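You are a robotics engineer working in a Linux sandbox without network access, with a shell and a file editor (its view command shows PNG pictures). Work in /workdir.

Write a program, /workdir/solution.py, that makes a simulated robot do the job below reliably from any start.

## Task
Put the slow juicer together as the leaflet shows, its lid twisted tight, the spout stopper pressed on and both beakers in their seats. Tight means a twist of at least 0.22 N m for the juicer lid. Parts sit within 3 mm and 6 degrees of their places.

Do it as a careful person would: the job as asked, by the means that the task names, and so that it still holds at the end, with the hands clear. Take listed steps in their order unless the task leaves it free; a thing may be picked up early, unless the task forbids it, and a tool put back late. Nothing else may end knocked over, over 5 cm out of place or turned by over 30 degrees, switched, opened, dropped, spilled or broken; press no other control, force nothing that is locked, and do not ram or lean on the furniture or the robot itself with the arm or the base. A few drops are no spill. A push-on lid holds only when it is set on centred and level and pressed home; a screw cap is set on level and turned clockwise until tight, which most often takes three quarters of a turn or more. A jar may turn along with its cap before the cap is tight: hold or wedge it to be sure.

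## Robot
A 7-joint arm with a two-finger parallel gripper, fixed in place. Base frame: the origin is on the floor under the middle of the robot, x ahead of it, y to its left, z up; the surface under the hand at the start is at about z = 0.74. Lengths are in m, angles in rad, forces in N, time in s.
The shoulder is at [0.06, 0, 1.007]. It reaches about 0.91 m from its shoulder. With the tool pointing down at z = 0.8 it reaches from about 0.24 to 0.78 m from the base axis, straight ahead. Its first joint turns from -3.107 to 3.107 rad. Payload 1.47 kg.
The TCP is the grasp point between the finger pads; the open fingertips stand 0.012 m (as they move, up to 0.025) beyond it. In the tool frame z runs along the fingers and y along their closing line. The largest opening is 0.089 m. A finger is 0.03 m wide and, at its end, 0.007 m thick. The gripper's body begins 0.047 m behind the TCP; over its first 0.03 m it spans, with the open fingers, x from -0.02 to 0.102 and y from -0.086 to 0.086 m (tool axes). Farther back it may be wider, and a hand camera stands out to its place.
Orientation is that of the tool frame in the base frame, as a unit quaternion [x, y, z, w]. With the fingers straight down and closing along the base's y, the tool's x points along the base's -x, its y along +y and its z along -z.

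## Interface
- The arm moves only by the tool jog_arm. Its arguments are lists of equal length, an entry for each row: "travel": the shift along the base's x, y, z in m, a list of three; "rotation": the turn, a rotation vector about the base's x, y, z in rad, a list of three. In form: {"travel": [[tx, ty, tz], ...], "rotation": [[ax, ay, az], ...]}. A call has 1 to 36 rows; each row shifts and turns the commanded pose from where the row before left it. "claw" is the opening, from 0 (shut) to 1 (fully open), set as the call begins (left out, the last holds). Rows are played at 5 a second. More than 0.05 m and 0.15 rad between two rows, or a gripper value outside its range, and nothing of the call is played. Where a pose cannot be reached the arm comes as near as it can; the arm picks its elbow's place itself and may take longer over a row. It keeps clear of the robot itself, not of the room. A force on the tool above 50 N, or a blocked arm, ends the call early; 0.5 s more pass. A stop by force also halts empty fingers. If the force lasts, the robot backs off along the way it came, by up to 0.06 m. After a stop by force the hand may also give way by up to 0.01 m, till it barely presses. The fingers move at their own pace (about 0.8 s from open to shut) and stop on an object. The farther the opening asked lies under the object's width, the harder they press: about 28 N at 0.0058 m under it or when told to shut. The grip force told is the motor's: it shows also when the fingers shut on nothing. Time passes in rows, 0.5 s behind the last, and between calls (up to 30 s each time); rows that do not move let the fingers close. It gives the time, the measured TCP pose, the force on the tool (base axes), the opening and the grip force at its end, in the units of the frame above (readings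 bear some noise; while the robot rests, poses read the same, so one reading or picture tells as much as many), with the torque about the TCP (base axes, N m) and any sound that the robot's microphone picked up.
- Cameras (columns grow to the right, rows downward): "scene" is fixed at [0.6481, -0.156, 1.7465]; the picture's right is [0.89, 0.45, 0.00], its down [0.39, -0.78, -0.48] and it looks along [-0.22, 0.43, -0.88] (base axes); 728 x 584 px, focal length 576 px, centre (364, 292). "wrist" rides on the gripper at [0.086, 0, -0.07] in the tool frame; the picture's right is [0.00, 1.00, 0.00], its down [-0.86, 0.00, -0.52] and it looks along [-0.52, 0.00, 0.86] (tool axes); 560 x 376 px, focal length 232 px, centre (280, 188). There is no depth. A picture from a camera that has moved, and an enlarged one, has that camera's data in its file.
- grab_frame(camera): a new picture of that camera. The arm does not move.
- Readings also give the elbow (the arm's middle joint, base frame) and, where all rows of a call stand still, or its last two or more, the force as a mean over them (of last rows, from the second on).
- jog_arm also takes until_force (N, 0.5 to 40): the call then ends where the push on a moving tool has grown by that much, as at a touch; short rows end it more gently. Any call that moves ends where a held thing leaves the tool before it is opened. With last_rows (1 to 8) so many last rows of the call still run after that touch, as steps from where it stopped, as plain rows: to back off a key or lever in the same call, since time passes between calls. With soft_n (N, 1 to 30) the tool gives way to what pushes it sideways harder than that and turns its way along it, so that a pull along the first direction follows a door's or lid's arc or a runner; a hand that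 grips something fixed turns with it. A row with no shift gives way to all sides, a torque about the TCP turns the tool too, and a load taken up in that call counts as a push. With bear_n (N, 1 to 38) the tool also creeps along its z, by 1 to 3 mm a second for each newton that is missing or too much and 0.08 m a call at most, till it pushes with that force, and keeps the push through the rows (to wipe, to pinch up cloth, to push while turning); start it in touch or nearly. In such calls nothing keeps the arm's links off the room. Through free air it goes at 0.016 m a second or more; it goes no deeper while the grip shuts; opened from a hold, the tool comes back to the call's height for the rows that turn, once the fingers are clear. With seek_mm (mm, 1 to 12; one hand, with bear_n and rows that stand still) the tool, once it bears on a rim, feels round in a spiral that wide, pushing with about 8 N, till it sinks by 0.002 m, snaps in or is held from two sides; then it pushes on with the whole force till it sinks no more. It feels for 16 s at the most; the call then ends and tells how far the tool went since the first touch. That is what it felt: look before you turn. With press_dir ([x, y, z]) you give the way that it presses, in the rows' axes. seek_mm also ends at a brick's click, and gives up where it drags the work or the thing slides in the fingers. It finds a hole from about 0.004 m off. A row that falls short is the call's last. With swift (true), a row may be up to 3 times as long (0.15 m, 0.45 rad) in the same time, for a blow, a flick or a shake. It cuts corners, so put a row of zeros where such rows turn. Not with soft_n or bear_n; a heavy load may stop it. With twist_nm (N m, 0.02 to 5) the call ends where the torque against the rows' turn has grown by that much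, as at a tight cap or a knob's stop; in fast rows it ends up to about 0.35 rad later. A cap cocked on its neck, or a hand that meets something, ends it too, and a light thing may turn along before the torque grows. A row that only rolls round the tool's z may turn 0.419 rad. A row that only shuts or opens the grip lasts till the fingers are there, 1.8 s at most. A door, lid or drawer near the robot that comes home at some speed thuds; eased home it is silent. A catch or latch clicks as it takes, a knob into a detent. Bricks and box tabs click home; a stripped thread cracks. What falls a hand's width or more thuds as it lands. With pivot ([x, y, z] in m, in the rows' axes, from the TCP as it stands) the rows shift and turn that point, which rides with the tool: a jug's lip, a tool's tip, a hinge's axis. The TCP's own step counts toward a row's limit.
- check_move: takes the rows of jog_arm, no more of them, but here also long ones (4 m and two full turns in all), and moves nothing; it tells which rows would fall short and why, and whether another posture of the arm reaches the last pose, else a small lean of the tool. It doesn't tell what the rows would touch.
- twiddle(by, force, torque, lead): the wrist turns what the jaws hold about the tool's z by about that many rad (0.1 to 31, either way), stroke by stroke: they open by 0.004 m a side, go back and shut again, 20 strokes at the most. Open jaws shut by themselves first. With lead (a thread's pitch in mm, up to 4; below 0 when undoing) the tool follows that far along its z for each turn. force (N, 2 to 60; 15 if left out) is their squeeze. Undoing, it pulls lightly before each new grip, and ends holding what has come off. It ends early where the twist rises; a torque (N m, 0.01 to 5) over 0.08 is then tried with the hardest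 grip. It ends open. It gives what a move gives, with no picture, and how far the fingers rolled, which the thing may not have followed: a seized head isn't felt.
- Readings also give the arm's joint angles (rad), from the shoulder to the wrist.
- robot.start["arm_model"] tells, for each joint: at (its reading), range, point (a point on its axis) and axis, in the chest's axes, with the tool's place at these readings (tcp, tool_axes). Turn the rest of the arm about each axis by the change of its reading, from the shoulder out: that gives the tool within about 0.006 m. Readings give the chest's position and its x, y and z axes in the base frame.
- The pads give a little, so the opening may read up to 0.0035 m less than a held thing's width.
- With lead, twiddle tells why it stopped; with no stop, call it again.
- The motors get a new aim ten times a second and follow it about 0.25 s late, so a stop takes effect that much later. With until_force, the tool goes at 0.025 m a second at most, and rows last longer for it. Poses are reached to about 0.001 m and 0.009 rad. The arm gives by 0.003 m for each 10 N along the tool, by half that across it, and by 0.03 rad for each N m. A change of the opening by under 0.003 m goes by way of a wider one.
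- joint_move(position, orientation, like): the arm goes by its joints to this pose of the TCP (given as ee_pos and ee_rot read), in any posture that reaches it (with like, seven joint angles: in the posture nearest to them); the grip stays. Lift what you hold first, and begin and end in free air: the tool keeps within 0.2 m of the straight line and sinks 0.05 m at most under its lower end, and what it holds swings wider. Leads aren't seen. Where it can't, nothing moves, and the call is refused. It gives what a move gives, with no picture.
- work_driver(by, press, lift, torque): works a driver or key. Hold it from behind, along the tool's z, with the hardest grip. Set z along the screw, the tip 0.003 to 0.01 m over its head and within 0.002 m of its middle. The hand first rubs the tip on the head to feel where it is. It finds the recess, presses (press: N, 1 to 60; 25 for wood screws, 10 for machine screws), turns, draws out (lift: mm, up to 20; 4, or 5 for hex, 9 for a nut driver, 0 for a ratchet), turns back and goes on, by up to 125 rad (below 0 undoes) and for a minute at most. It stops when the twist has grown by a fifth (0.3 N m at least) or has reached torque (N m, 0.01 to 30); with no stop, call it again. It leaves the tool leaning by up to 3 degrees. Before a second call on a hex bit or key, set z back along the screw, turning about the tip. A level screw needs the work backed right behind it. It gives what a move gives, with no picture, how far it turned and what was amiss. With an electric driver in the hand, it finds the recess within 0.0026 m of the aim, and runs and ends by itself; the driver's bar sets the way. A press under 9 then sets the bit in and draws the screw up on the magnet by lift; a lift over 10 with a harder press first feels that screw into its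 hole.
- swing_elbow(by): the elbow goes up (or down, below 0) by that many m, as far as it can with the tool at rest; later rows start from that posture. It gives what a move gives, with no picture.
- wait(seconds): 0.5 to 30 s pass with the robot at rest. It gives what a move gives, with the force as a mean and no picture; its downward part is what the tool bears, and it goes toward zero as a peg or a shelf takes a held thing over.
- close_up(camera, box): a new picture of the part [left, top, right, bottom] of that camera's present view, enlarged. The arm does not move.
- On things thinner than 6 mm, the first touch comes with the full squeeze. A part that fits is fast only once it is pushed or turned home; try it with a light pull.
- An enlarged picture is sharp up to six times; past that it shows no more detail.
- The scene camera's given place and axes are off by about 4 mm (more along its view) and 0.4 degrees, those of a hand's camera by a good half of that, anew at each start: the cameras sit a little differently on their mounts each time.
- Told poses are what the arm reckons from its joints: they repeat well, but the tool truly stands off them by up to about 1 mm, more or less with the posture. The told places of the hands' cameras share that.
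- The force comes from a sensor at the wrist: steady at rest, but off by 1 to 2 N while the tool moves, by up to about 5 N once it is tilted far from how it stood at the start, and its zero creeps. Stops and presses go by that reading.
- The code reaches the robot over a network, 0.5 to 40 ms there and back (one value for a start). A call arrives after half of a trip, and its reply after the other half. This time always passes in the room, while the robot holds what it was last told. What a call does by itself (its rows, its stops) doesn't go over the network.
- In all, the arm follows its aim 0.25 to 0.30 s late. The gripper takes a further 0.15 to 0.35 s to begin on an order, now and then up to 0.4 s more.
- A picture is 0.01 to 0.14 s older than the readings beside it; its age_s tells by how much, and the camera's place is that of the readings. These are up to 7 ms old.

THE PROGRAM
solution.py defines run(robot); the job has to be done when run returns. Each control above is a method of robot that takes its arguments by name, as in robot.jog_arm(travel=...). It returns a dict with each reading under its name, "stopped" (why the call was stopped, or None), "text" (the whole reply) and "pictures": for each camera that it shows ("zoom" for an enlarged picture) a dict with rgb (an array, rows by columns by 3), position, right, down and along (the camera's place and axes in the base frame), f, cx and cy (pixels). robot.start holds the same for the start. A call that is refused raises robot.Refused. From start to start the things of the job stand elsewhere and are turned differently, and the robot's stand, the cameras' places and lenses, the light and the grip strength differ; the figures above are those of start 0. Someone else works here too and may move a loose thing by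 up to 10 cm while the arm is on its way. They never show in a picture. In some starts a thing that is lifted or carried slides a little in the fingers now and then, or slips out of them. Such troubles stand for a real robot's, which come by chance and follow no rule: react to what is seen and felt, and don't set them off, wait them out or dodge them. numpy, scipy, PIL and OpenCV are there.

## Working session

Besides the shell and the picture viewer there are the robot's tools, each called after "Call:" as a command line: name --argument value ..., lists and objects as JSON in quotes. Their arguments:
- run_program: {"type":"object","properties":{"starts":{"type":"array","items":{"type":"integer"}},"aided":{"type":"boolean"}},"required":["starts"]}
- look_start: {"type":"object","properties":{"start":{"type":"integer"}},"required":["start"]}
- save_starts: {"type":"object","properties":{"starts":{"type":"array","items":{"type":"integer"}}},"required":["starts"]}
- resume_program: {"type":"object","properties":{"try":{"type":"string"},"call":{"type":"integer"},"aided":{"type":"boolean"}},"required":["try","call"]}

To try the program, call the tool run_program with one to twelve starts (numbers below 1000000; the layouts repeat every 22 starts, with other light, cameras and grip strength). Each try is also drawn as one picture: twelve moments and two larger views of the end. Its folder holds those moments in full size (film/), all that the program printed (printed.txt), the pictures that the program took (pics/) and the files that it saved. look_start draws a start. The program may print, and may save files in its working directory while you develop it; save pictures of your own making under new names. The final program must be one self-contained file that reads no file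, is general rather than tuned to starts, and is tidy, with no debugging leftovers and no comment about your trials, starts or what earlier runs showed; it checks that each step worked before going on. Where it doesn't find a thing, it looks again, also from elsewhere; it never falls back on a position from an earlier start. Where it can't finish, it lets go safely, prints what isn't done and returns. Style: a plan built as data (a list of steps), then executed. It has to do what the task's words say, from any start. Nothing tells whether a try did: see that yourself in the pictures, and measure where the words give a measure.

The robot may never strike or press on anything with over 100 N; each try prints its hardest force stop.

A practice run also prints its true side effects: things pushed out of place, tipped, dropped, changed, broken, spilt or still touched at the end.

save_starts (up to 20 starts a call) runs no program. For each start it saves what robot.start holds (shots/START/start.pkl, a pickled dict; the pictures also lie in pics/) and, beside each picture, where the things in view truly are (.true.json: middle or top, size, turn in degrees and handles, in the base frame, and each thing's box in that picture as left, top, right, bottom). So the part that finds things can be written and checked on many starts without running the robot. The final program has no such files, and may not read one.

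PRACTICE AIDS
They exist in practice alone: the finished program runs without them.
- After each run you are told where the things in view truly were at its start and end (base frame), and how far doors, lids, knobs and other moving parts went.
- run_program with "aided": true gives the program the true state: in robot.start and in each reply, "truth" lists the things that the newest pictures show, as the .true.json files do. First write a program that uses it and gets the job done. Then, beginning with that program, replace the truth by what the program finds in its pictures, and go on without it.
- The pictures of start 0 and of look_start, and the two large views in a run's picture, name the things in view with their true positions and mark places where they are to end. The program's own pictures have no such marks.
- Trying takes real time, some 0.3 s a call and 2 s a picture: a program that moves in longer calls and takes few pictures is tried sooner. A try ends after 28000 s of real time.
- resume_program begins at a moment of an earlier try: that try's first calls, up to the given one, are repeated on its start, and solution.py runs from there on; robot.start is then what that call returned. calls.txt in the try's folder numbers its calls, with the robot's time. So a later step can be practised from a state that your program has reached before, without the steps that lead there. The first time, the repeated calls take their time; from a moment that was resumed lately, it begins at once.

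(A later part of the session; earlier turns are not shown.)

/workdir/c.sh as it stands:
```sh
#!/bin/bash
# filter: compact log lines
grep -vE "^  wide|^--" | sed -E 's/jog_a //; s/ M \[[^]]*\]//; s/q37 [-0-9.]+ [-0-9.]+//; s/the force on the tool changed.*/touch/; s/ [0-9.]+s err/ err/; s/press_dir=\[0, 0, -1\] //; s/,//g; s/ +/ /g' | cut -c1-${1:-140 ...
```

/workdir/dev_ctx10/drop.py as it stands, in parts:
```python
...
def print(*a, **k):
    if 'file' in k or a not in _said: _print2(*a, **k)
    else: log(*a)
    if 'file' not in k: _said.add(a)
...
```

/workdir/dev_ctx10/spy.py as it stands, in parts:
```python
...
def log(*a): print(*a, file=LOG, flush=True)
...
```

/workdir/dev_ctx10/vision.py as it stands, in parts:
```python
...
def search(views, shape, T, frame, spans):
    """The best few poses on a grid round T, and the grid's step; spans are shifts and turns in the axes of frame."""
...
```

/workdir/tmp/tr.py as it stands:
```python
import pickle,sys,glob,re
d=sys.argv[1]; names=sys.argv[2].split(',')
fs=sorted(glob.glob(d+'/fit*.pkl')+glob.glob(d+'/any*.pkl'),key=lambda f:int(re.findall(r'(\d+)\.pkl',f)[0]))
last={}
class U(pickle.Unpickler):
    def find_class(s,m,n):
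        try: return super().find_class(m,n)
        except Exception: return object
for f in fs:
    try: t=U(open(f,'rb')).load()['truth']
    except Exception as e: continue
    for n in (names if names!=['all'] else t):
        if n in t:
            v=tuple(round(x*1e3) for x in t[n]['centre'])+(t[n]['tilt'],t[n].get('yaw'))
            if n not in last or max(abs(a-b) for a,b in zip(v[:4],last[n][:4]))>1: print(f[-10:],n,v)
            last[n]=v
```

```bash
cd /workdir; grep -nE "SKEW|DROPPED|any|^[a-z]|^==" runs/028_start74/log.txt | cut -c1-150 | sed -n 8,40p; python tmp/tr.py runs/028_start74 auger,stopper
```

```text
141:== 7 set in bowl call 128 192.3 232
166:== 8 press on stopper call 153 235.0 282
176:DROPPED stopper 4 of 9
178:press on stopper: dropped on purpose
186:  any075 stopper merit 0.09 at [481. 464. 180.] tilt 13.1 13s err [514.6 205.9 908.7] true tilt 90
191:  any076 stopper merit 0.00 at [486. 222.  45.] tilt 119.1 18s err [520.  -35.9 773.6] true tilt 90
195:  any077 stopper merit 0.04 at [470. 474. 141.] tilt 166.6 8s err [504.  215.8 870.3] true tilt 90
202:  any078 stopper merit 0.64 at [491. 233.  43.] tilt 65.4 7s err [524.9 -25.3 771.6] true tilt 90
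207:  any079 stopper merit 0.00 at [491. 219.  47.] tilt 126.8 12s err [524.6 -38.8 775.7] true tilt 90
211:  any080 stopper nothing at [387. 270. 762.]
216:  any081 stopper merit 0.00 at [488. 221.  50.] tilt 122.7 7s err [521.6 -36.9 779.4] true tilt 90
223:  any082 stopper merit 0.74 at [483. 220.  69.] tilt 103.4 8s err [517.4 -37.6 797.8] true tilt 90
228:  any083 stopper merit 0.00 at [488. 220.  48.] tilt 106.7 7s err [522.3 -37.5 777. ] true tilt 90
232:  any084 stopper merit 0.93 at [476. 213.  72.] tilt 86.9 13s err [510.2 -44.6 800.7] true tilt 90
236:  any085 stopper merit 0.00 at [487. 221.  52.] tilt 110.8 8s err [521.1 -36.6 781. ] true tilt 90
240:  any086 stopper nothing at [387. 261. 762.]
247:  any087 stopper nothing at [375. 276. 762.]
254:  any088 stopper merit 0.00 at [485. 222.  49.] tilt 105.9 19s err [519.5 -36.5 777.9] true tilt 90
258:  any089 stopper nothing at [381. 264. 762.]
269:  any090 stopper merit 0.00 at [484. 223.  46.] tilt 85.1 13s err [518.2 -35.3 775.1] true tilt 90
273:SKEW stopper 21.9 [ 0.49  0.47  0.83 -0.34 -0.06 -1.3 ]
288:press on stopper: something is in the way
294:press on stopper: something is in the way
298:press on stopper: out of patience
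300:== 9 set in gate call 377 785.4 853
314:  any100 stopper merit 1.04 at [624. 148.  19.] tilt 106.6 27s 
356:  any117 auger merit 2.30 at [653. 134.  30.] tilt 114.2 23s err [-1.2 -0.3  3.2] true tilt 113
366:DROPPED gate 3 of 22
368:set in gate: dropped on purpose
378:  any120 gate merit 1.56 at [263. 433.   2.] tilt 90.0 17s err [ 0.  -0.4  0. ] true tilt 90
405:  any125 gate merit 1.78 at [251. 490.  18.] tilt 0.0 13s 
415:DROPPED gate 5 of 12
417:set in gate: dropped on purpose
fit001.pkl auger (481, 207, 782, 0, 18.0)
fit001.pkl stopper (356, 441, 750, 0, 110.0)
any075.pkl stopper (-34, 258, 11, 90, -153.0)
fit093.pkl auger (629, 146, 794, 43, 75.0)
fit095.pkl auger (629, 145, 796, 47, 76.0)
fit097.pkl auger (654, 134, 767, 113, 87.0)
```

```bash
cd /workdir; grep -nE "SKEW|DROPPED|any|^[a-z]|^==" runs/028_start76/log.txt | cut -c1-150 | sed -n 8,60p; cat dev/small.py
```

```text
133:== 7 set in bowl call 118 191.4 221
165:  any070 bowl merit 2.39 at [333. 478.  28.] tilt 0.0 116s err [0.5 0.1 0.5] true tilt 0
191:== 8 press on stopper call 184 350.6 489
201:DROPPED stopper 3 of 12
203:press on stopper: dropped on purpose
211:  any082 stopper merit 0.16 at [467. 524. 142.] tilt 172.6 7s err [ 60.9 168.2 131.9] true tilt 0
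216:  any083 stopper merit 2.11 at [406. 355.  10.] tilt 0.0 23s err [ 0.  -0.9  0. ] true tilt 0
226:DROPPED stopper 11 of 15
228:press on stopper: dropped on purpose
236:  any086 stopper merit 0.17 at [476. 516. 163.] tilt 156.9 6s err [ 58.9 133.2 152.8] true tilt 180
241:  any087 stopper merit 1.92 at [418. 383.  10.] tilt 180.0 35s err [ 1.  -0.5  0. ] true tilt 180
242:SKEW stopper 20.8 [ 0.81  0.52  0.77  0.15 -0.09  1.02]
264:  any092 stopper merit 1.93 at [387. 411.  10.] tilt 180.0 21s 
286:  any097 stopper merit 1.83 at [387. 412.  10.] tilt 90.0 29s err [ 0.2 -0.6 -0.9] true tilt 90
308:  any102 stopper merit 2.09 at [387. 412.  10.] tilt 0.0 37s err [ 0.9 -0.1  0. ] true tilt 0
332:== 9 set in gate call 380 861.6 1128
354:  any116 gate merit 1.72 at [386. 412.  18.] tilt 0.0 15s err [ 0.2 -0.2  0. ] true tilt 0
364:DROPPED gate 7 of 27
366:set in gate: dropped on purpose
374:  any119 gate merit 1.82 at [395. 473.  13.] tilt 90.0 16s err [ 0.5 -0.3  0. ] true tilt 90
397:  any124 gate merit 1.76 at [388. 411.  13.] tilt 90.0 21s err [ 0.6 -0.   0. ] true tilt 90
421:  any129 gate merit 1.89 at [387. 411.  13.] tilt 90.0 26s err [ 0.5 -0.3  0. ] true tilt 90
445:  any134 gate merit 1.89 at [386. 412.  13.] tilt 90.0 15s err [ 0.2 -0.3  0. ] true tilt 90
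468:  any139 gate merit 1.76 at [386. 411.  13.] tilt 90.0 17s err [ 0.5 -0.4  0. ] true tilt 90
491:  any144 gate merit 1.88 at [387. 412.  13.] tilt 90.0 22s err [0.7 0.1 0. ] true tilt 90
511:set in gate: out of patience
513:== 10 set in ring call 631 1492.3 1892
523:  any150 gate merit 1.80 at [376. 416.   2.] tilt 90.0 27s err [-0.3 -0.1  0. ] true tilt 90
533:DROPPED ring 11 of 22
535:set in ring: dropped on purpose
543:  any153 ring merit 2.02 at [459. 409.   6.] tilt 0.0 34s err [ 0.2 -0.8  0. ] true tilt 0
544:SKEW ring 32.0 [ 0.8   0.57  0.77  0.17 -0.3  -2.63]
570:  any158 ring merit 1.97 at [144. 696.   6.] tilt 0.0 27s err [-0.2 -0.2  0. ] true tilt 0
580:DROPPED ring 23 of 31
582:set in ring: dropped on purpose
589:  any161 ring merit 1.95 at [413. 447.   6.] tilt 0.0 21s err [-0.  -0.4  0. ] true tilt 0
619:real 2367

# practice harness: drops the small parts twice each and prefers skew grasps on the first go
class Twice(dict):
    def pop(s, k):
        v = s[k]; LAST['skew'] = k
        if (k, 2) in LAST: del s[k]
        else: LAST[k, 2] = 1; s[k] = round(LAST['rng'].uniform(0.5, 1.1), 2)
        return v
DROPS = Twice()
_aside = Job.move_aside
def _skewaside(self, name, rise):
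    if LAST.pop('skew', None) == name and LAST['rng'].random() < 0.6:
        gs = [g._replace(cost=LAST['rng'].uniform(0, 30)) for g in skew_grasps(name, self.bench.poses[name])]
        grasp, T = best_grasp(self.bench, name, sorted(gs, key=lambda g: g.cost))
        if grasp is not None:
            log('SKEW', name, round(grasp.width * 1e3, 1), polar(T @ grasp.pose).round(2))
            if self.pick(name, grasp, T, rise): self.put_aside()
            return
    _aside(self, name, rise)
Job.move_aside = _skewaside
```

```bash
cd /workdir; sed -n '269,299p' runs/028_start74/log.txt | ./c.sh 150; python mont.py 2>&1 | head -3; cat mont.py
```

```text
 any090 stopper merit 0.00 at [484. 223. 46.] tilt 85.1 err [518.2 -35.3 775.1] true tilt 90
 #347 t=738.4 n=21 [374.7 488.0 1160.3] F [0.9 1.4 0.9] gap 88.7 0.1 
 #348 swing t=739.5 n=0 by=0.30 [374.3 488.2 1160.2] F [0.0 1.0 0.7] gap 88.7 0.1 XTRA out of reach approached as far as the arm can: row 1
SKEW stopper 21.9 [ 0.49 0.47 0.83 -0.34 -0.06 -1.3 ]
 #351 t=750.8 n=25 claw=0.36 [472.9 219.3 893.3] F [-0.2 -0.2 -0.7] gap 31.9 0.1 
 #352 swing t=752.0 n=0 by=0.30 [473.2 218.6 893.9] F [-0.5 -0.8 -0.7] gap 31.9 0.1 XTRA out of reach approached as far as the arm can: row 1
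 fit91 stopper 0.53 d [0.1 -0.1 -0.4] [0.6 0.4 -0.0] at [468.3 206.6 71.5] 0.7s 
 #356 t=755.8 n=2 until_force=8 [466.6 226.7 859.7] F [-0.2 -0.6 -0.7] gap 31.9 0.1 
 fit92 stopper 0.54 d [1.7 -3.2 -2.1] [-8.0 -4.6 0.5] at [469.3 202.9 71.5] 0.2s 
 #360 t=757.9 n=1 [468.9 224.3 852.1] F [0.0 -0.8 -0.9] gap 31.9 0.1 
 #361 t=759.7 n=6 until_force=5 [474.0 218.1 831.1] F [-0.4 -0.6 -0.7] gap 31.9 0.1 
 #362 t=761.0 n=1 claw=0.00 [474.0 218.0 831.0] F [-0.4 -0.9 -0.5] gap 17.7 23.1 
 #363 t=763.1 n=8 until_force=10 [474.1 218.4 866.4] F [-0.3 -0.8 -2.0] gap 17.7 22.9 
 #364 t=768.3 n=15 [647.3 150.6 839.5] F [-0.1 -0.6 -2.2] gap 17.7 23.1 
 #365 swing t=769.3 n=0 by=0.30 [647.3 150.6 839.6] F [0.4 -0.9 -1.8] gap 17.7 22.7 XTRA out of reach approached as far as the arm can: row 1
 fit93 stopper 0.58 d [-2.1 0.0 2.5] [0.0 -0.0 0.0] at [639.9 138.0 78.2] 0.3s 
 fit94 stopper 0.54 d [-0.0 0.1 0.9] [0.3 0.0 0.1] at [641.9 138.2 79.8] 0.4s 
 #368 t=772.5 n=4 until_force=8 [647.4 151.1 829.5] F [-0.1 -0.9 0.3] gap 17.7 22.9 STOP row 3: touch
press on stopper: something is in the way
 #369 t=774.7 n=3 [649.1 149.4 841.8] F [0.5 -0.1 -2.6] gap 17.3 22.9 
 #370 swing t=775.6 n=0 by=0.30 [649.4 150.0 841.6] F [0.2 -0.6 -1.7] gap 17.3 22.9 XTRA out of reach approached as far as the arm can: row 1
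 fit95 stopper 0.55 d [2.0 0.0 -6.5] [0.0 -0.0 0.0] at [643.6 138.0 86.6] 0.3s 
 fit96 stopper 0.52 d [-2.0 0.0 0.8] [0.1 -11.2 -0.0] at [639.7 137.3 80.0] 0.2s 
 #373 t=779.0 n=4 until_force=8 [650.0 150.6 828.8] F [0.0 -0.7 -0.3] gap 17.3 23.2 STOP row 3: touch
press on stopper: something is in the way
 #374 t=780.3 n=1 claw=0.36 [648.8 150.6 828.7] F [0.4 -1.0 -0.2] gap 31.5 0.1 
 #375 t=784.4 n=17 [547.1 124.6 1159.8] F [-0.1 0.4 0.6] gap 31.5 0.0 
press on stopper: out of patience
GAVE UP stopper
Traceback (most recent call last):
  File "/workdir/mont.py", line 13, in <module>
    mont(sys.argv[4:],sys.argv[1],int(sys.argv[2]),float(sys.argv[3]))
import sys, cv2, numpy as np
def mont(files, out, cols=2, scale=1.0, label=True):
    ims=[cv2.imread(f) if isinstance(f,str) else f for f in files]
    h=max(i.shape[0] for i in ims); w=max(i.shape[1] for i in ims)
    rows=(len(ims)+cols-1)//cols
    M=np.zeros((rows*h,cols*w,3),np.uint8)
    for k,i in enumerate(ims):
        r,c=divmod(k,cols); M[r*h:r*h+i.shape[0],c*w:c*w+i.shape[1]]=i
        if label and isinstance(files[k],str): cv2.putText(M,'/'.join(files[k].split('/')[-3:]),(c*w+4,r*h+16),0,0.5,(0,255,255),1)
    if scale!=1: M=cv2.resize(M,None,fx=scale,fy=scale,interpolation=cv2.INTER_AREA if scale<1 else cv2.INTER_CUBIC)
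    cv2.imwrite(out,M)
if __name__=='__main__':
    mont(sys.argv[4:],sys.argv[1],int(sys.argv[2]),float(sys.argv[3]))
```

```bash
cd /workdir; sed -n '333,354p;374,397p' runs/028_start76/log.txt | ./c.sh 150
```

```text
 #381 t=866.2 n=17 claw=0.43 [449.8 332.6 889.8] F [0.2 -0.6 0.4] gap 38.1 0.0 
 fit112 gate 1.00 d [0.7 -0.3 0.0] [0.0 0.0 -0.5] at [451.3 332.4 4.0] err [0.3 -0.6 0.0] tilt 0/0.0 yaw -53.0/36.8
 #385 t=872.8 n=5 until_force=8 [452.1 333.0 820.0] F [0.1 -0.2 0.4] gap 38.1 0.1 
 fit113 gate 1.00 d [0.1 0.3 0.1] [0.0 0.0 0.0] at [451.3 332.7 4.1] err [0.3 -0.3 0.1] tilt 0/0.0 yaw -53.0/36.9
 #389 t=875.0 n=1 [450.5 333.0 811.4] F [0.0 -0.2 0.4] gap 38.1 0.1 
 #390 t=876.8 n=6 until_force=5 [450.7 333.1 790.4] F [0.2 -0.3 0.6] gap 38.1 0.0 
 #391 t=878.2 n=1 claw=0.00 [450.7 333.0 790.4] F [0.0 -0.5 0.7] gap 26.0 28.5 
 #392 t=879.4 n=3 [450.5 332.9 825.9] F [0.0 -0.3 0.2] gap 26.0 27.9 
 #393 t=884.4 n=17 [386.0 411.1 855.6] F [0.0 -0.4 0.2] gap 26.0 28.1 
 fit114 gate 0.74 d [-0.0 -0.1 -0.5] [0.0 -0.0 -0.0] at [386.9 411.4 70.4] err [0.8 -0.6 0.4] tilt 0/0.4 yaw 0.0/89.8
 fit115 gate 1.00 d [0.1 -0.0 -0.6] [0.3 -1.2 -0.1] at [386.8 410.9 70.5] err [0.8 -0.8 0.5] tilt 0/1.0 yaw 0.0/89.9
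 #396 t=888.8 n=4 until_force=8 [385.9 411.3 801.1] F [0.1 -0.4 0.2] gap 26.0 27.4 
 #397 t=891.1 n=10 until_force=4 [385.8 411.6 786.5] F [0.1 -0.5 0.7] gap 26.0 27.6 STOP row 9: touch
 #398 t=892.3 n=1 claw=0.43 [385.7 411.7 786.5] F [0.3 0.0 0.2] gap 38.1 0.1 
 #399 t=893.5 n=3 [386.2 411.7 815.7] F [0.0 -0.2 0.5] gap 38.1 0.2 
 #400 t=897.7 n=18 [324.3 332.7 1158.6] F [0.3 -0.4 2.1] gap 38.1 0.1 
 #403 t=908.8 n=27 claw=1.00 [397.7 392.6 870.6] F [0.2 -0.3 0.3] gap 88.7 0.0 
 #406 t=914.7 n=21 claw=1.00 [402.2 432.2 869.6] F [0.1 -0.5 0.4] gap 88.7 0.1 
 #409 t=920.4 n=20 claw=1.00 [363.0 420.0 870.4] F [0.3 -0.5 0.3] gap 88.7 0.1 
 #410 swing t=921.5 n=0 by=0.30 [363.3 419.9 870.5] F [0.0 -0.4 0.4] gap 88.7 0.1 XTRA out of reach approached as far as the arm can: row 1
 any116 gate merit 1.72 at [386. 412. 18.] tilt 0.0 err [ 0.2 -0.2 0. ] true tilt 0
 any119 gate merit 1.82 at [395. 473. 13.] tilt 90.0 err [ 0.5 -0.3 0. ] true tilt 90
 #441 t=1015.8 n=8 claw=0.50 [385.8 470.6 894.5] F [0.9 0.0 1.5] gap 44.9 0.0 
 fit120 gate 0.84 d [-0.5 -0.0 0.1] [0.0 -0.1 -0.0] at [383.9 486.4 13.0] err [0.1 -0.7 -0.0] tilt 90/90.0 yaw -50.0/38.5
 #445 t=1022.1 n=5 until_force=8 [370.3 466.1 801.6] F [0.6 -0.4 1.6] gap 44.9 0.0 
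 fit121 gate 0.91 d [-0.1 0.1 0.1] [0.0 -0.3 -0.0] at [384.2 486.7 13.1] err [0.3 -0.4 0.1] tilt 90/90.0 yaw -50.0/38.4
 #449 t=1024.3 n=1 [374.3 467.9 793.9] F [0.7 -0.2 1.8] gap 44.9 0.0 
 #450 t=1026.1 n=6 until_force=5 [385.7 470.6 774.7] F [0.5 -0.1 1.7] gap 44.9 0.1 
 #451 t=1028.1 n=1 claw=0.00 [385.7 470.5 774.6] F [0.4 -0.2 1.7] gap 34.0 28.0 
 #452 t=1029.3 n=3 [385.8 470.3 809.8] F [0.6 -0.3 1.7] gap 34.0 27.7 
 #453 t=1039.1 n=36 [356.9 414.4 824.6] F [-0.4 -0.8 -0.1] gap 34.0 27.5 
 #454 t=1041.3 n=8 [392.1 408.3 846.2] F [-1.0 -0.7 -0.2] gap 34.0 28.1 
 fit122 gate 0.91 d [0.0 0.1 -0.7] [0.0 -0.0 -0.1] at [386.8 392.9 85.1] err [1.5 -0.1 0.3] tilt 93/92.6 yaw -22.0/-178.9
 fit123 gate 0.94 d [-1.7 0.2 0.1] [0.5 0.5 0.1] at [385.1 393.5 84.2] err [-0.1 0.4 -0.5] tilt 93/92.3 yaw -22.0/-179.1
 #457 t=1048.4 n=7 until_force=8 [392.5 408.4 792.0] F [-0.9 -0.8 -0.3] gap 34.0 27.9 
 #458 t=1050.8 n=10 until_force=4 [392.6 408.8 776.4] F [-0.4 -1.0 0.2] gap 34.0 27.7 STOP row 9: touch
 #459 t=1052.3 n=1 claw=0.50 [392.6 408.8 776.5] F [-0.7 -1.0 -0.3] gap 44.9 0.1 
 #460 t=1053.7 n=4 [403.9 403.0 805.9] F [-0.6 -1.1 -0.4] gap 44.9 0.0 
 #461 t=1059.2 n=24 [324.3 333.3 1159.5] F [-0.1 -0.1 1.6] gap 44.9 0.0 
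 #464 t=1070.6 n=27 claw=1.00 [397.9 387.7 869.8] F [0.0 -0.6 0.5] gap 88.7 0.2 
 #467 t=1076.3 n=20 claw=1.00 [421.5 452.5 922.0] F [-0.1 -0.8 0.3] gap 88.7 0.1 
 #470 t=1082.0 n=20 claw=1.00 [363.1 415.8 870.0] F [0.0 -0.5 0.2] gap 88.7 0.1 
 #471 swing t=1083.1 n=0 by=0.30 [363.5 415.7 870.3] F [-0.1 -0.8 0.1] gap 88.7 0.0 XTRA out of reach approached as far as the arm can: row 1
 any124 gate merit 1.76 at [388. 411. 13.] tilt 90.0 err [ 0.6 -0. 0. ] true tilt 90
```

```bash
cd /workdir; cat runs/02[2-8]_start*/log.txt | grep -E "^  any.*merit" | python -c "
import sys,re,numpy as np
rows=[]
for l in sys.stdin:
    m=re.search(r'any\d+ (.*) merit (\S+) .* err \[(.*)\]',l)
    if m:
        e=np.linalg.norm([float(x) for x in m[3].split()]); 
        if float(m[2])>0.6: rows.append((float(m[2]),m[1],round(e)))
print(len(rows))
print('TRUE',[r for r in sorted(rows) if r[2]<8 and r[0]<1.35])
print('FALSE',[r for r in sorted(rows) if r[2]>=8])
"; grep -n "def lying" -A10 dev/geom.py; cat dev/hunt.py
```

```text
569
TRUE [(0.66, 'bowl', 6), (0.69, 'bowl', 3), (0.69, 'bowl', 4), (0.73, 'bowl', 4), (0.73, 'sieve', 4), (0.74, 'pulp beaker', 5), (0.82, 'bowl', 7), (0.89, 'bowl', 6), (0.9, 'bowl', 4), (0.93, 'bowl', 4), (0.95, 'bowl', 4), (0.95, 'stopper', 4), (0.96, 'pulp beaker', 2), (0.97, 'bowl', 6), (0.99, 'bowl', 4), (1.05, 'stopper', 3), (1.06, 'gate', 2), (1.13, 'auger', 3), (1.19, 'auger', 4), (1.2, 'basket', 2), (1.2, 'sieve', 1), (1.21, 'sieve', 1), (1.25, 'auger', 5), (1.26, 'bowl', 3), (1.27, 'bowl', 2), (1.27, 'stopper', 4), (1.29, 'basket', 1), (1.3, 'basket', 2), (1.31, 'auger', 2)]
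FALSE [(0.61, 'auger', 2984), (0.61, 'gate', 205), (0.61, 'hopper', 553), (0.61, 'hopper', 1469), (0.61, 'pulp beaker', 19), (0.61, 'pulp beaker', 21), (0.61, 'pulp beaker', 21), (0.61, 'pulp beaker', 22), (0.61, 'pulp beaker', 29), (0.61, 'sieve', 337), (0.62, 'auger', 2939), (0.62, 'auger', 2958), (0.62, 'cage', 384), (0.62, 'hopper', 649), (0.62, 'hopper', 660), (0.62, 'hopper', 669), (0.62, 'hopper', 1415), (0.62, 'hopper', 1467), (0.62, 'hopper', 1487), (0.62, 'pulp beaker', 21), (0.62, 'pulp beaker', 22), (0.62, 'pulp beaker', 24), (0.62, 'pulp beaker', 25), (0.63, 'auger', 2936), (0.63, 'bowl', 13), (0.63, 'bowl', 342), (0.63, 'hopper', 326), (0.63, 'hopper', 1470), (0.63, 'sieve', 12), (0.63, 'sieve', 18), (0.63, 'sieve', 150), (0.64, 'auger', 2990), (0.64, 'cage', 277), (0.64, 'hopper', 397), (0.64, 'hopper', 932), (0.64, 'hopper', 1405), (0.64, 'hopper', 1486), (0.64, 'hopper', 1628), (0.64, 'pulp beaker', 1227), (0.64, 'stopper', 934), (0.65, 'auger', 2910), (0.65, 'auger', 2937), (0.65, 'hopper', 656), (0.65, 'hopper', 1468), (0.65, 'hopper', 1475), (0.66, 'hopper', 602), (0.66, 'hopper', 1468), (0.66, 'pulp beaker', 18), (0.66, 'pulp beaker', 18), (0.66, 'pulp beaker', 679), (0.66, 'ring', 169), (0.66, 'ring', 176), (0.66, 'sieve', 10), (0.66, 'sieve', 22), (0.66, 'sieve', 111), (0.66, 'stopper', 24), (0.67, 'bowl', 9), (0.67, 'cage', 279), (0.67, 'hopper', 598), (0.67, 'hopper', 620), (0.67, 'hopper', 1491), (0.67, 'pulp beaker', 679), (0.67, 'sieve', 12), (0.67, 'sieve', 18), (0.67, 'sieve', 153), (0.68, 'hopper', 419), (0.68, 'hopper', 420), (0.68, 'hopper', 630), (0.68, 'sieve', 14), (0.68, 'sieve', 140), (0.69, 'bowl', 19), (0.69, 'hopper', 601), (0.69, 'hopper', 627), (0.69, 'pulp beaker', 19), (0.69, 'sieve', 139), (0.7, 'bowl', 8), (0.7, 'bowl', 120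), (0.7, 'bowl', 136), (0.7, 'hopper', 345), (0.7, 'hopper', 627), (0.7, 'hopper', 671), (0.7, 'hopper', 1475), (0.7, 'pulp beaker', 625), (0.7, 'pulp beaker', 625), (0.7, 'pusher', 444), (0.7, 'sieve', 22), (0.71, 'auger', 2963), (0.71, 'hopper', 653), (0.71, 'hopper', 658), (0.71, 'hopper', 1023), (0.71, 'pulp beaker', 19), (0.71, 'pulp beaker', 20), (0.71, 'pulp beaker', 1228), (0.71, 'ring', 752), (0.71, 'ring', 754), (0.71, 'sieve', 14), (0.71, 'sieve', 16), (0.72, 'bowl', 13), (0.72, 'bowl', 24), (0.72, 'hopper', 1474), (0.72, 'hopper', 1488), (0.72, 'pulp beaker', 18), (0.72, 'pulp beaker', 19), (0.72, 'ring', 749), (0.72, 'sieve', 16), (0.72, 'sieve', 110), (0.72, 'stopper', 23), (0.73, 'bowl', 21), (0.73, 'gate', 228), (0.73, 'hopper', 287), (0.73, 'hopper', 608), (0.73, 'pulp beaker', 679), (0.73, 'ring', 752), (0.73, 'sieve', 83), (0.73, 'sieve', 337), (0.74, 'auger', 2955), (0.74, 'auger', 2966), (0.74, 'auger', 2987), (0.74, 'bowl', 16), (0.74, 'hopper', 573), (0.74, 'hopper', 604), (0.74, 'hopper', 620), (0.74, 'hopper', 634), (0.74, 'hopper', 685), (0.74, 'pusher', 417), (0.74, 'ring', 753), (0.74, 'sieve', 14), (0.74, 'stopper', 27), (0.74, 'stopper', 952), (0.75, 'gate', 151), (0.75, 'hopper', 321), (0.75, 'hopper', 1433), (0.75, 'pulp beaker', 17), (0.75, 'pulp beaker', 625), (0.75, 'sieve', 10), (0.76, 'hopper', 328), (0.76, 'hopper', 353), (0.76, 'hopper', 672), (0.76, 'hopper', 1046), (0.76, 'hopper', 1474), (0.76, 'hopper', 1580), (0.76, 'hopper', 1595), (0.76, 'pulp beaker', 20), (0.76, 'ring', 734), (0.77, 'hopper', 320), (0.77, 'hopper', 344), (0.78, 'gate', 290), (0.78, 'hopper', 283), (0.78, 'hopper', 289), (0.78, 'hopper', 435), (0.78, 'hopper', 1518), (0.78, 'pulp beaker', 22), (0.79, 'hopper', 318), (0.79, 'hopper', 324), (0.79, 'hopper', 614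), (0.79, 'stopper', 14), (0.8, 'auger', 2888), (0.8, 'gate', 191), (0.8, 'gate', 193), (0.8, 'hopper', 344), (0.8, 'hopper', 427), (0.8, 'hopper', 631), (0.8, 'hopper', 1437), (0.8, 'stopper', 17), (0.8, 'stopper', 26), (0.81, 'bowl', 15), (0.81, 'gate', 218), (0.81, 'hopper', 307), (0.81, 'hopper', 310), (0.81, 'hopper', 325), (0.81, 'hopper', 326), (0.81, 'hopper', 1481), (0.82, 'auger', 2954), (0.82, 'auger', 2961), (0.82, 'auger', 2979), (0.82, 'bowl', 8), (0.82, 'hopper', 330), (0.82, 'hopper', 1507), (0.83, 'auger', 2939), (0.83, 'gate', 187), (0.83, 'hopper', 290), (0.83, 'hopper', 323), (0.83, 'hopper', 323), (0.83, 'hopper', 323), (0.83, 'hopper', 331), (0.83, 'hopper', 409), (0.83, 'hopper', 439), (0.83, 'hopper', 544), (0.83, 'hopper', 682), (0.84, 'gate', 220), (0.84, 'hopper', 325), (0.84, 'hopper', 326), (0.84, 'hopper', 326), (0.84, 'hopper', 422), (0.84, 'hopper', 1406), (0.84, 'hopper', 1477), (0.85, 'bowl', 47), (0.85, 'hopper', 319), (0.85, 'hopper', 321), (0.85, 'hopper', 324), (0.85, 'hopper', 354), (0.86, 'hopper', 323), (0.86, 'hopper', 331), (0.86, 'hopper', 332), (0.86, 'hopper', 352), (0.86, 'hopper', 421), (0.86, 'hopper', 431), (0.86, 'hopper', 673), (0.86, 'hopper', 1516), (0.87, 'hopper', 320), (0.87, 'hopper', 322), (0.87, 'hopper', 322), (0.87, 'hopper', 324), (0.87, 'hopper', 329), (0.87, 'hopper', 422), (0.87, 'hopper', 1437), (0.88, 'bowl', 20), (0.88, 'hopper', 413), (0.88, 'hopper', 429), (0.88, 'hopper', 669), (0.88, 'stopper', 17), (0.89, 'gate', 292), (0.89, 'hopper', 322), (0.89, 'hopper', 322), (0.89, 'hopper', 412), (0.89, 'hopper', 417), (0.89, 'hopper', 424), (0.89, 'hopper', 429), (0.89, 'hopper', 435), (0.89, 'hopper', 438), (0.9, 'hopper', 323), (0.9, 'hopper', 430), (0.9, 'hopper', 439), (0.9, 'hopper', 678), (0.9, 'ring',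 736), (0.91, 'auger', 2924), (0.91, 'hopper', 333), (0.91, 'hopper', 344), (0.91, 'hopper', 349), (0.91, 'hopper', 428), (0.91, 'hopper', 672), (0.92, 'hopper', 326), (0.92, 'hopper', 414), (0.92, 'hopper', 638), (0.92, 'hopper', 675), (0.92, 'hopper', 1448), (0.93, 'hopper', 352), (0.93, 'hopper', 415), (0.93, 'hopper', 438), (0.93, 'hopper', 672), (0.93, 'hopper', 674), (0.93, 'hopper', 1437), (0.93, 'stopper', 950), (0.94, 'auger', 2907), (0.94, 'hopper', 320), (0.94, 'hopper', 326), (0.94, 'hopper', 327), (0.94, 'hopper', 331), (0.94, 'hopper', 353), (0.94, 'hopper', 676), (0.94, 'hopper', 1473), (0.94, 'hopper', 1473), (0.95, 'hopper', 350), (0.96, 'hopper', 439), (0.96, 'hopper', 582), (0.96, 'hopper', 583), (0.96, 'hopper', 598), (0.96, 'hopper', 675), (0.96, 'hopper', 686), (0.96, 'hopper', 1023), (0.97, 'bowl', 46), (0.97, 'gate', 211), (0.97, 'hopper', 1480), (0.97, 'hopper', 1514), (0.98, 'bowl', 49), (0.98, 'hopper', 341), (0.98, 'hopper', 421), (0.98, 'hopper', 1021), (0.98, 'hopper', 1479), (0.99, 'hopper', 583), (0.99, 'hopper', 1509), (0.99, 'hopper', 1509), (1.0, 'auger', 10), (1.0, 'hopper', 1509), (1.0, 'hopper', 1512), (1.01, 'hopper', 673), (1.01, 'hopper', 1509), (1.01, 'hopper', 1509), (1.03, 'hopper', 440), (1.03, 'hopper', 1512), (1.04, 'hopper', 1512), (1.05, 'hopper', 344), (1.05, 'hopper', 655), (1.05, 'hopper', 684), (1.05, 'hopper', 686), (1.06, 'hopper', 683), (1.06, 'hopper', 683), (1.07, 'hopper', 411), (1.07, 'hopper', 1512), (1.1, 'auger', 13), (1.12, 'auger', 10), (1.12, 'gate', 13), (1.15, 'auger', 13), (1.28, 'hopper', 270), (1.3, 'hopper', 613), (1.45, 'gate', 16)]
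243:    def lying(self, degrees):
244-        """Its pose when it lies on the ground at this tilt, with its middle over the origin."""
245-        T = pose(R=turn([0, np.radians(degrees), 0]))
246-        return shifted(T, -np.r_[apply(T, self.middle)[:2], self.heights(T)[0]])
247-
248-    def edges(self, eye, step):
249-        points, tangents = (np.concatenate(a) for a in zip(*(s.edges(eye, step) for s in self.solids if s.drawn)))
250-        return points, tangents
251-
252-    def hides(self, points, eye, margin):
253-        """Which points are hidden from the eye by the opaque solids, grown by margin."""

# ---------------------------------------------------------------- looking for things by their colour

# Brightness, red over green and blue over green (logarithms) beside the table's own, and how much each varies.
COLOURS = {
    "table": ((0, 0, 0), (0.17, 0.028, 0.022)),
    "floor": ((-0.05, 0.33, -0.35), (0.25, 0.06, 0.07)),
    "teal": ((-0.33, 0, -0.09), (0.2, 0.045, 0.04)),
    "black": ((-1.1, 0.06, -0.03), (0.35, 0.09, 0.08)),
    "green": ((-0.4, -0.26, -0.6), (0.4, 0.12, 0.22)),
    "yellow": ((-0.1, 0.27, -0.95), (0.4, 0.1, 0.35)),
    "red": ((-0.35, 0.9, -0.08), (0.4, 0.25, 0.1)),
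    "orange": ((-0.15, 0.7, -0.65), (0.3, 0.15, 0.2)),
    "brown": ((-0.6, 0.46, -0.35), (0.3, 0.1, 0.1)),
    "cream": ((0.25, 0.18, -0.25), (0.35, 0.05, 0.07)),
    "paper": ((0.2, 0.16, -0.16), (0.35, 0.04, 0.04)),
}
MERIT = itemgetter(0)
COMPASS = np.array(arc(1, 0, 337.5, 15))


@lru_cache(3)
def colour_maps(view):
    """For each colour, how well every pixel agrees with it. The table is the bluest large surface in view."""
    logs = np.log(cv2.GaussianBlur(view.rgb, (0, 0), 0.7) + 6)
    marks = np.dstack([logs.mean(2), logs[..., 0] - logs[..., 1], logs[..., 2] - logs[..., 1]])
    blueness = cv2.blur(marks[..., 2] - marks[..., 1], (5, 5))
    blue = np.float32(blueness > np.percentile(blueness, 92) - 0.08)[..., None]
    marks -= np.median(marks[blue[..., 0] > 0], 0)
    marks -= cv2.blur(marks * blue, (121, 121)) / (cv2.blur(blue, (121, 121))[..., None] + 0.02)
    agree = {name: (1 + np.sum(((marks - np.float32(mean)) / np.float32(spread)) ** 2, 2) / 6) ** -4
             for name, (mean, spread) in COLOURS.items()}
    maps = {name: np.float32(a / (a + agree["floor"] + agree["table"] * (name != "table") + 0.03)) for name, a in agree.items()}
    paper = cv2.blur(maps["paper"], (15, 15))
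    ink = (cv2.blur(marks[..., 0], (7, 7)) - marks[..., 0] > 0.05) & (maps["table"] < 0.2)
    maps["print"] = np.minimum(cv2.blur(np.float32(ink), (15, 15)) / 0.08, 1) * (paper > 0.5)
    return maps


def table_edge(view):
    """The corners of the table top, as far as the view shows it."""
    blue = cv2.morphologyEx(np.uint8(colour_maps(view)["table"] > 0.6), cv2.MORPH_OPEN, np.ones((9, 9)))
    outline = max(cv2.findContours(blue, cv2.RETR_EXTERNAL, cv2.CHAIN_APPROX_SIMPLE)[0], key=cv2.contourArea)
    pixels = cv2.convexHull(outline)[:, 0]
    rays = np.c_[(pixels - view.centre) / view.f, np.ones(len(pixels))] @ view.camera[:3, :3].T
    return np.float32(view.eye + rays * (TABLE - view.eye[2]) / rays[:, 2:])[:, :2].copy()


def unexplained(view, bench, name):
    """The colour maps without the hand and the known things that share a colour with this one."""
    maps, known = dict(colour_maps(view)), np.zeros(view.rgb.shape[:2], np.uint8)
    alike = [(PARTS[other].shape, T) for other, T in bench.poses.items()
             if other != name and other not in bench.lost and set(PARTS[other].colours) & set(PARTS[name].colours)]
    for shape, T in alike + view.hand:
        for solid in shape.solids:
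            points = apply(T, solid.surface(5 * MM))
            points = points[(points - view.eye) @ view.camera[:3, 2] > 0.03]
            if len(points) > 2:
                cv2.fillConvexPoly(known, cv2.convexHull(np.int32(view.project(points))), 1)
    for colour in PARTS[name].colours:
        maps[colour] = np.where(cv2.dilate(known, np.ones((3, 3))), np.minimum(maps[colour], 0.2), maps[colour])
    return maps


def projected(view, poses, points):
    return view.project(points @ poses[:, :3, :3].transpose(0, 2, 1) + poses[:, None, :3, 3])


def filling(view, maps, part, poses):
    """How well the colours within the part's outline agree with the view, at each of these poses."""
    patches = (projected(view, poses, solid.surface(part.shape.radius / 4)) for solid in part.shape.solids)
    shares = [np.mean(sample(maps[colour], patch) * view.contains(patch), 1)
              for colour, patch in zip(part.colours, patches)]
    return np.prod(shares, 0) ** (1 / len(shares))


def likeness(view, maps, part, poses, margin, aloft):
    """The like, less where its colours go on outside the outline or no table shows there."""
    outline = projected(view, poses, part.shape.surface(part.shape.radius / 4))
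    round_it = np.take_along_axis(outline, (outline @ COMPASS.T).argmax(1)[..., None], 1)
    round_it = round_it + COMPASS * (2 + margin * view.scale(poses[:, :3, 3]))[:, None, None]
    alike = np.max([sample(maps[colour], round_it) for colour in part.colours], 0).mean(1)
    on_table = np.minimum(0.2 + aloft + 2 * sample(maps["table"], round_it).mean(1), 1)
    return filling(view, maps, part, poses) * (1 - alike) * on_table


def scores_of(view, maps, part, poses, margin, aloft):
    return np.concatenate([likeness(view, maps, part, chunk, margin, aloft)
                           for chunk in np.array_split(poses, len(poses) // 2000 + 1)])


def candidates(view, bench, name):
    """The poses for which the view's colours speak most: on the table, and on other things if the part has fallen."""
    part, fallen = PARTS[name], name in bench.fallen
    maps = unexplained(view, bench, name) if fallen else colour_maps(view)
    step = max(3 * MM, part.shape.radius / (6 if fallen else 9))
    x, y = np.meshgrid(np.arange(-0.3, 1.0, step), np.arange(-0.3, 1.0, step))
    feet = np.c_[x.ravel(), y.ravel(), np.full(x.size, TABLE + (not fallen) * part.rest * MM)]
    if fallen:
        feet[:, 2] = bench.relief(5 * MM, "leaflet", *bench.riders(name))(feet)
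    middles = feet + part.shape.middle[2] * UP
    pixels = view.project(middles).reshape(*x.shape, 2)
    size = int(part.shape.radius * view.f / (view.eye[2] - TABLE)) + 3
    keep = (view.contains(pixels) & (sample(cv2.blur(maps[part.colours[0]], (size, size)), pixels) > 0.1)).ravel()
    if not fallen:
        keep &= sample(cv2.blur(maps["table"], (4 * size, 4 * size)), pixels).ravel() > (0.1 if size > 30 else 0.25)
    keep[keep] = [bench.margin(foot) > -0.03 for foot in feet[keep]]
    for shape, T in view.hand + bench.things("stand", *bench.riders(name)):
        local = apply(inverse(T), middles[keep])
        keep[keep] = (shape.distance(local) > 0) & ~shape.hides(local, apply(inverse(T), view.eye), 0)
    attitudes = []
    for tilt in part.tilts if fallen else [0]:
        turns = 1 if tilt % 180 else part.turns
        yaws = np.arange(0, 2 * np.pi / turns, max(1.5 * step, 8 * MM) / part.shape.radius) if turns < 24 else [0]
        attitudes += [upright((0, 0, 0), yaw) @ part.shape.lying(tilt) for yaw in yaws]
    poses = np.tile(attitudes, (keep.sum(), 1, 1))
    poses[:, :3, 3] += np.repeat(feet[keep], len(attitudes), 0)
    if name == "leaflet":
        poses = poses[np.sum(poses[:, :2, 1] * unit(poses[:, :2, 3]), 1) > 0.7]
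    if not len(poses):
        return []
    scores = scores_of(view, maps, part, poses, step, aloft=0.45 * fallen)
    marks = poses[:, :2, 3] + poses[:, :2, :3] @ (part.shape.half if name == "leaflet" else part.shape.middle)
    remote = np.linalg.norm(marks - bench.middle(name)[:2], axis=1) if fallen and name in bench.poses else 0
    best = peaks(marks, scores - 0.5 * remote, min(part.shape.radius, 0.07), 12 if name == "leaflet" else 3)
    return [poses[i] for i in best if scores[i] > (0.3 if fallen else 0.42)]


def outlines(views, bench, name, middle, spread):
    """Poses near a point, any way up, whose outlines agree best with the colours in the views, if they agree at all."""
    part, dice = PARTS[name], np.random.default_rng(0)
    shape, maps = part.shape, [unexplained(view, bench, name) for view in views]
    skin = shape.surface(shape.radius / 5) - shape.middle
    R = Rotation.random(12000, random_state=0).as_matrix()
    centres = middle + spread * dice.uniform(-1, 1, (len(R), 3))
    for noise, kept in ((0.25, 150), (0.12, 80), (0.06, 40), (0, 5)):
        centres[:, 2] = np.maximum(centres[:, 2], TABLE - (R[:, 2] @ skin.T).min(1))
        poses = np.tile(np.eye(4), (len(R), 1, 1))
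        poses[:, :3, :3], poses[:, :3, 3] = R, centres - R @ shape.middle
        scores = np.mean([scores_of(view, m, part, poses, 3 * MM, aloft=1) for view, m in zip(views, maps)], 0)
        marks = np.c_[centres / shape.radius, R[:, :, 2], R[:, :, 0] * (part.turns < 24)]
        best = peaks(marks, scores, 0.35, kept)
        again = np.repeat(best, 4000 // kept)
        R = turn(noise * dice.normal(size=(len(again), 3))) @ R[again]
        centres = centres[again] + 0.6 * noise * shape.radius * dice.normal(size=(len(again), 3))
    return [poses[i] for i in best if scores[i] > 0.25]


def over_end(shape):
    return nudged(np.eye(4), np.r_[0, 0, 0, np.pi, 0, 0], pose(shape.middle))


def laid_down(shape, T, tilt):
    """T with its axis brought to this tilt and its lowest point on the table."""
    hinge = unit(np.cross(UP, T[:3, 2] + 1e-6))
    T = nudged(T, np.r_[0, 0, 0, hinge * (tilt - lean_of(T))], pose(apply(T, shape.middle)))
    return shifted(T, (TABLE - shape.heights(T)[0]) * UP)


def any_pose(views, bench, name, middle, spread):
    """The pose near a point, any way up, that the views speak for most, after how well they bear it out."""
    part, shape = PARTS[name], PARTS[name].shape
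    ends = np.eye(4), over_end(shape)

    def resting(T):
        return min(np.radians(part.tilts), key=lambda tilt: abs(tilt - lean_of(T)))

    def improved(T, spans, own=True):
        frame = T @ pose(shape.middle) if own else pose(apply(T, shape.middle))
        T, _ = bench.fit(views, name, T, ANY_WAY_UP, spans, frame)
        share = np.mean([refine([view], shape, T, T, ON_CARRIER / 2)[1] for view in views])
        colour = np.mean([filling(view, maps, part, T[None]) for view, maps in zip(views, colours)])
        merit = 0 if bench.is_taken(name, T) else min(share / (0.8 * part.seen), colour / 0.25)
        length = sum(len(view.trace(shape, T)[0]) for view in views)
        return (share - 0.35 * part.seen) * length * min(merit, 1), merit, T

    fits, freely = [], np.array([5 * MM, 5 * MM, 5 * MM, 0.12, 0.12, 0])
    colours = [colour_maps(view) for view in views]
    hints = [T for T in bench.hollows(name) if np.linalg.norm((T[:3, 3] - middle)[:2]) < spread + 0.01]
    for T in (guess @ way for guess in outlines(views, bench, name, middle, spread) for way in ends):
        fits.append(improved(T, freely))
        if shape.heights(T)[0] < TABLE + 0.01:
            T = laid_down(shape, T, resting(T))
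            fits.append(improved(T, np.array([7 * MM, 7 * MM, 3 * MM, 0, 0, 0.2]), own=False))
    fits += [improved(shifted(hint, rise * UP), 2.5 * freely) for hint in hints for rise in (0, 0.02, 0.04)]
    if not fits:
        return 0, None
    if part.turns == 1:
        T = max(fits, key=MERIT)[2]
        fits += [improved(T @ way @ upright((0, 0, 0), yaw), np.array([3 * MM, 3 * MM, 3 * MM, 0, 0, 0.2]))
                 for way in ends for yaw in np.arange(16) * np.pi / 8]
    fits.append(improved(max(fits, key=MERIT)[2] @ ends[1], np.array([3 * MM, 3 * MM, 12 * MM, 0.06, 0.06, 0])))
    _, merit, T = max(*fits, improved(max(fits, key=MERIT)[2], freely), key=MERIT)
    if part.reversible and T[2, 2] < 0:
        T = T @ ends[1]
    if not standing(T) and (part.turns == 24 or abs(T[2, 1]) < 0.15):
        T = T @ upright((0, 0, 0), np.arctan2(-T[2, 1], -T[2, 0]))
    if shape.heights(T)[0] < TABLE + 3.5 * MM:
        T = laid_down(shape, T, resting(T) if abs(resting(T) - lean_of(T)) < 0.06 else lean_of(T))
    return merit, T
```

```bash
cd /workdir; grep -E "^  any.*merit" runs/02[2-8]_start*/log.txt | python -c "
import sys,re,numpy as np,collections
C=collections.defaultdict(list)
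for l in sys.stdin:
    m=re.search(r'runs/(\S+)/log.txt: +any(\d+) (.*) merit (\S+) at \[(.*?)\].* err \[(.*)\]',l)
    if m:
        e=np.linalg.norm([float(x) for x in m[6].split()]); 
        if float(m[4])>=1.0 and e>=8: C[m[1],m[3]].append((m[2],m[4],m[5].replace('.',''),round(e)))
for k,v in C.items(): print(k,len(v),v[:2])
"
```

```text
('022_start29', 'auger') 4 [('170', '1.15', '491 142  29', 13), ('172', '1.00', '496 163  29', 10)]
('022_start30', 'hopper') 7 [('184', '1.00', '738 538  49', 1509), ('202', '1.01', '739 539  49', 1509)]
('022_start44', 'gate') 1 [('098', '1.45', '261 500  17', 16)]
('022_start44', 'hopper') 11 [('168', '1.05', '423 742  58', 686), ('170', '1.05', '444 718  46', 655)]
('025_start56', 'gate') 1 [('087', '1.12', '381 245  18', 13)]
```

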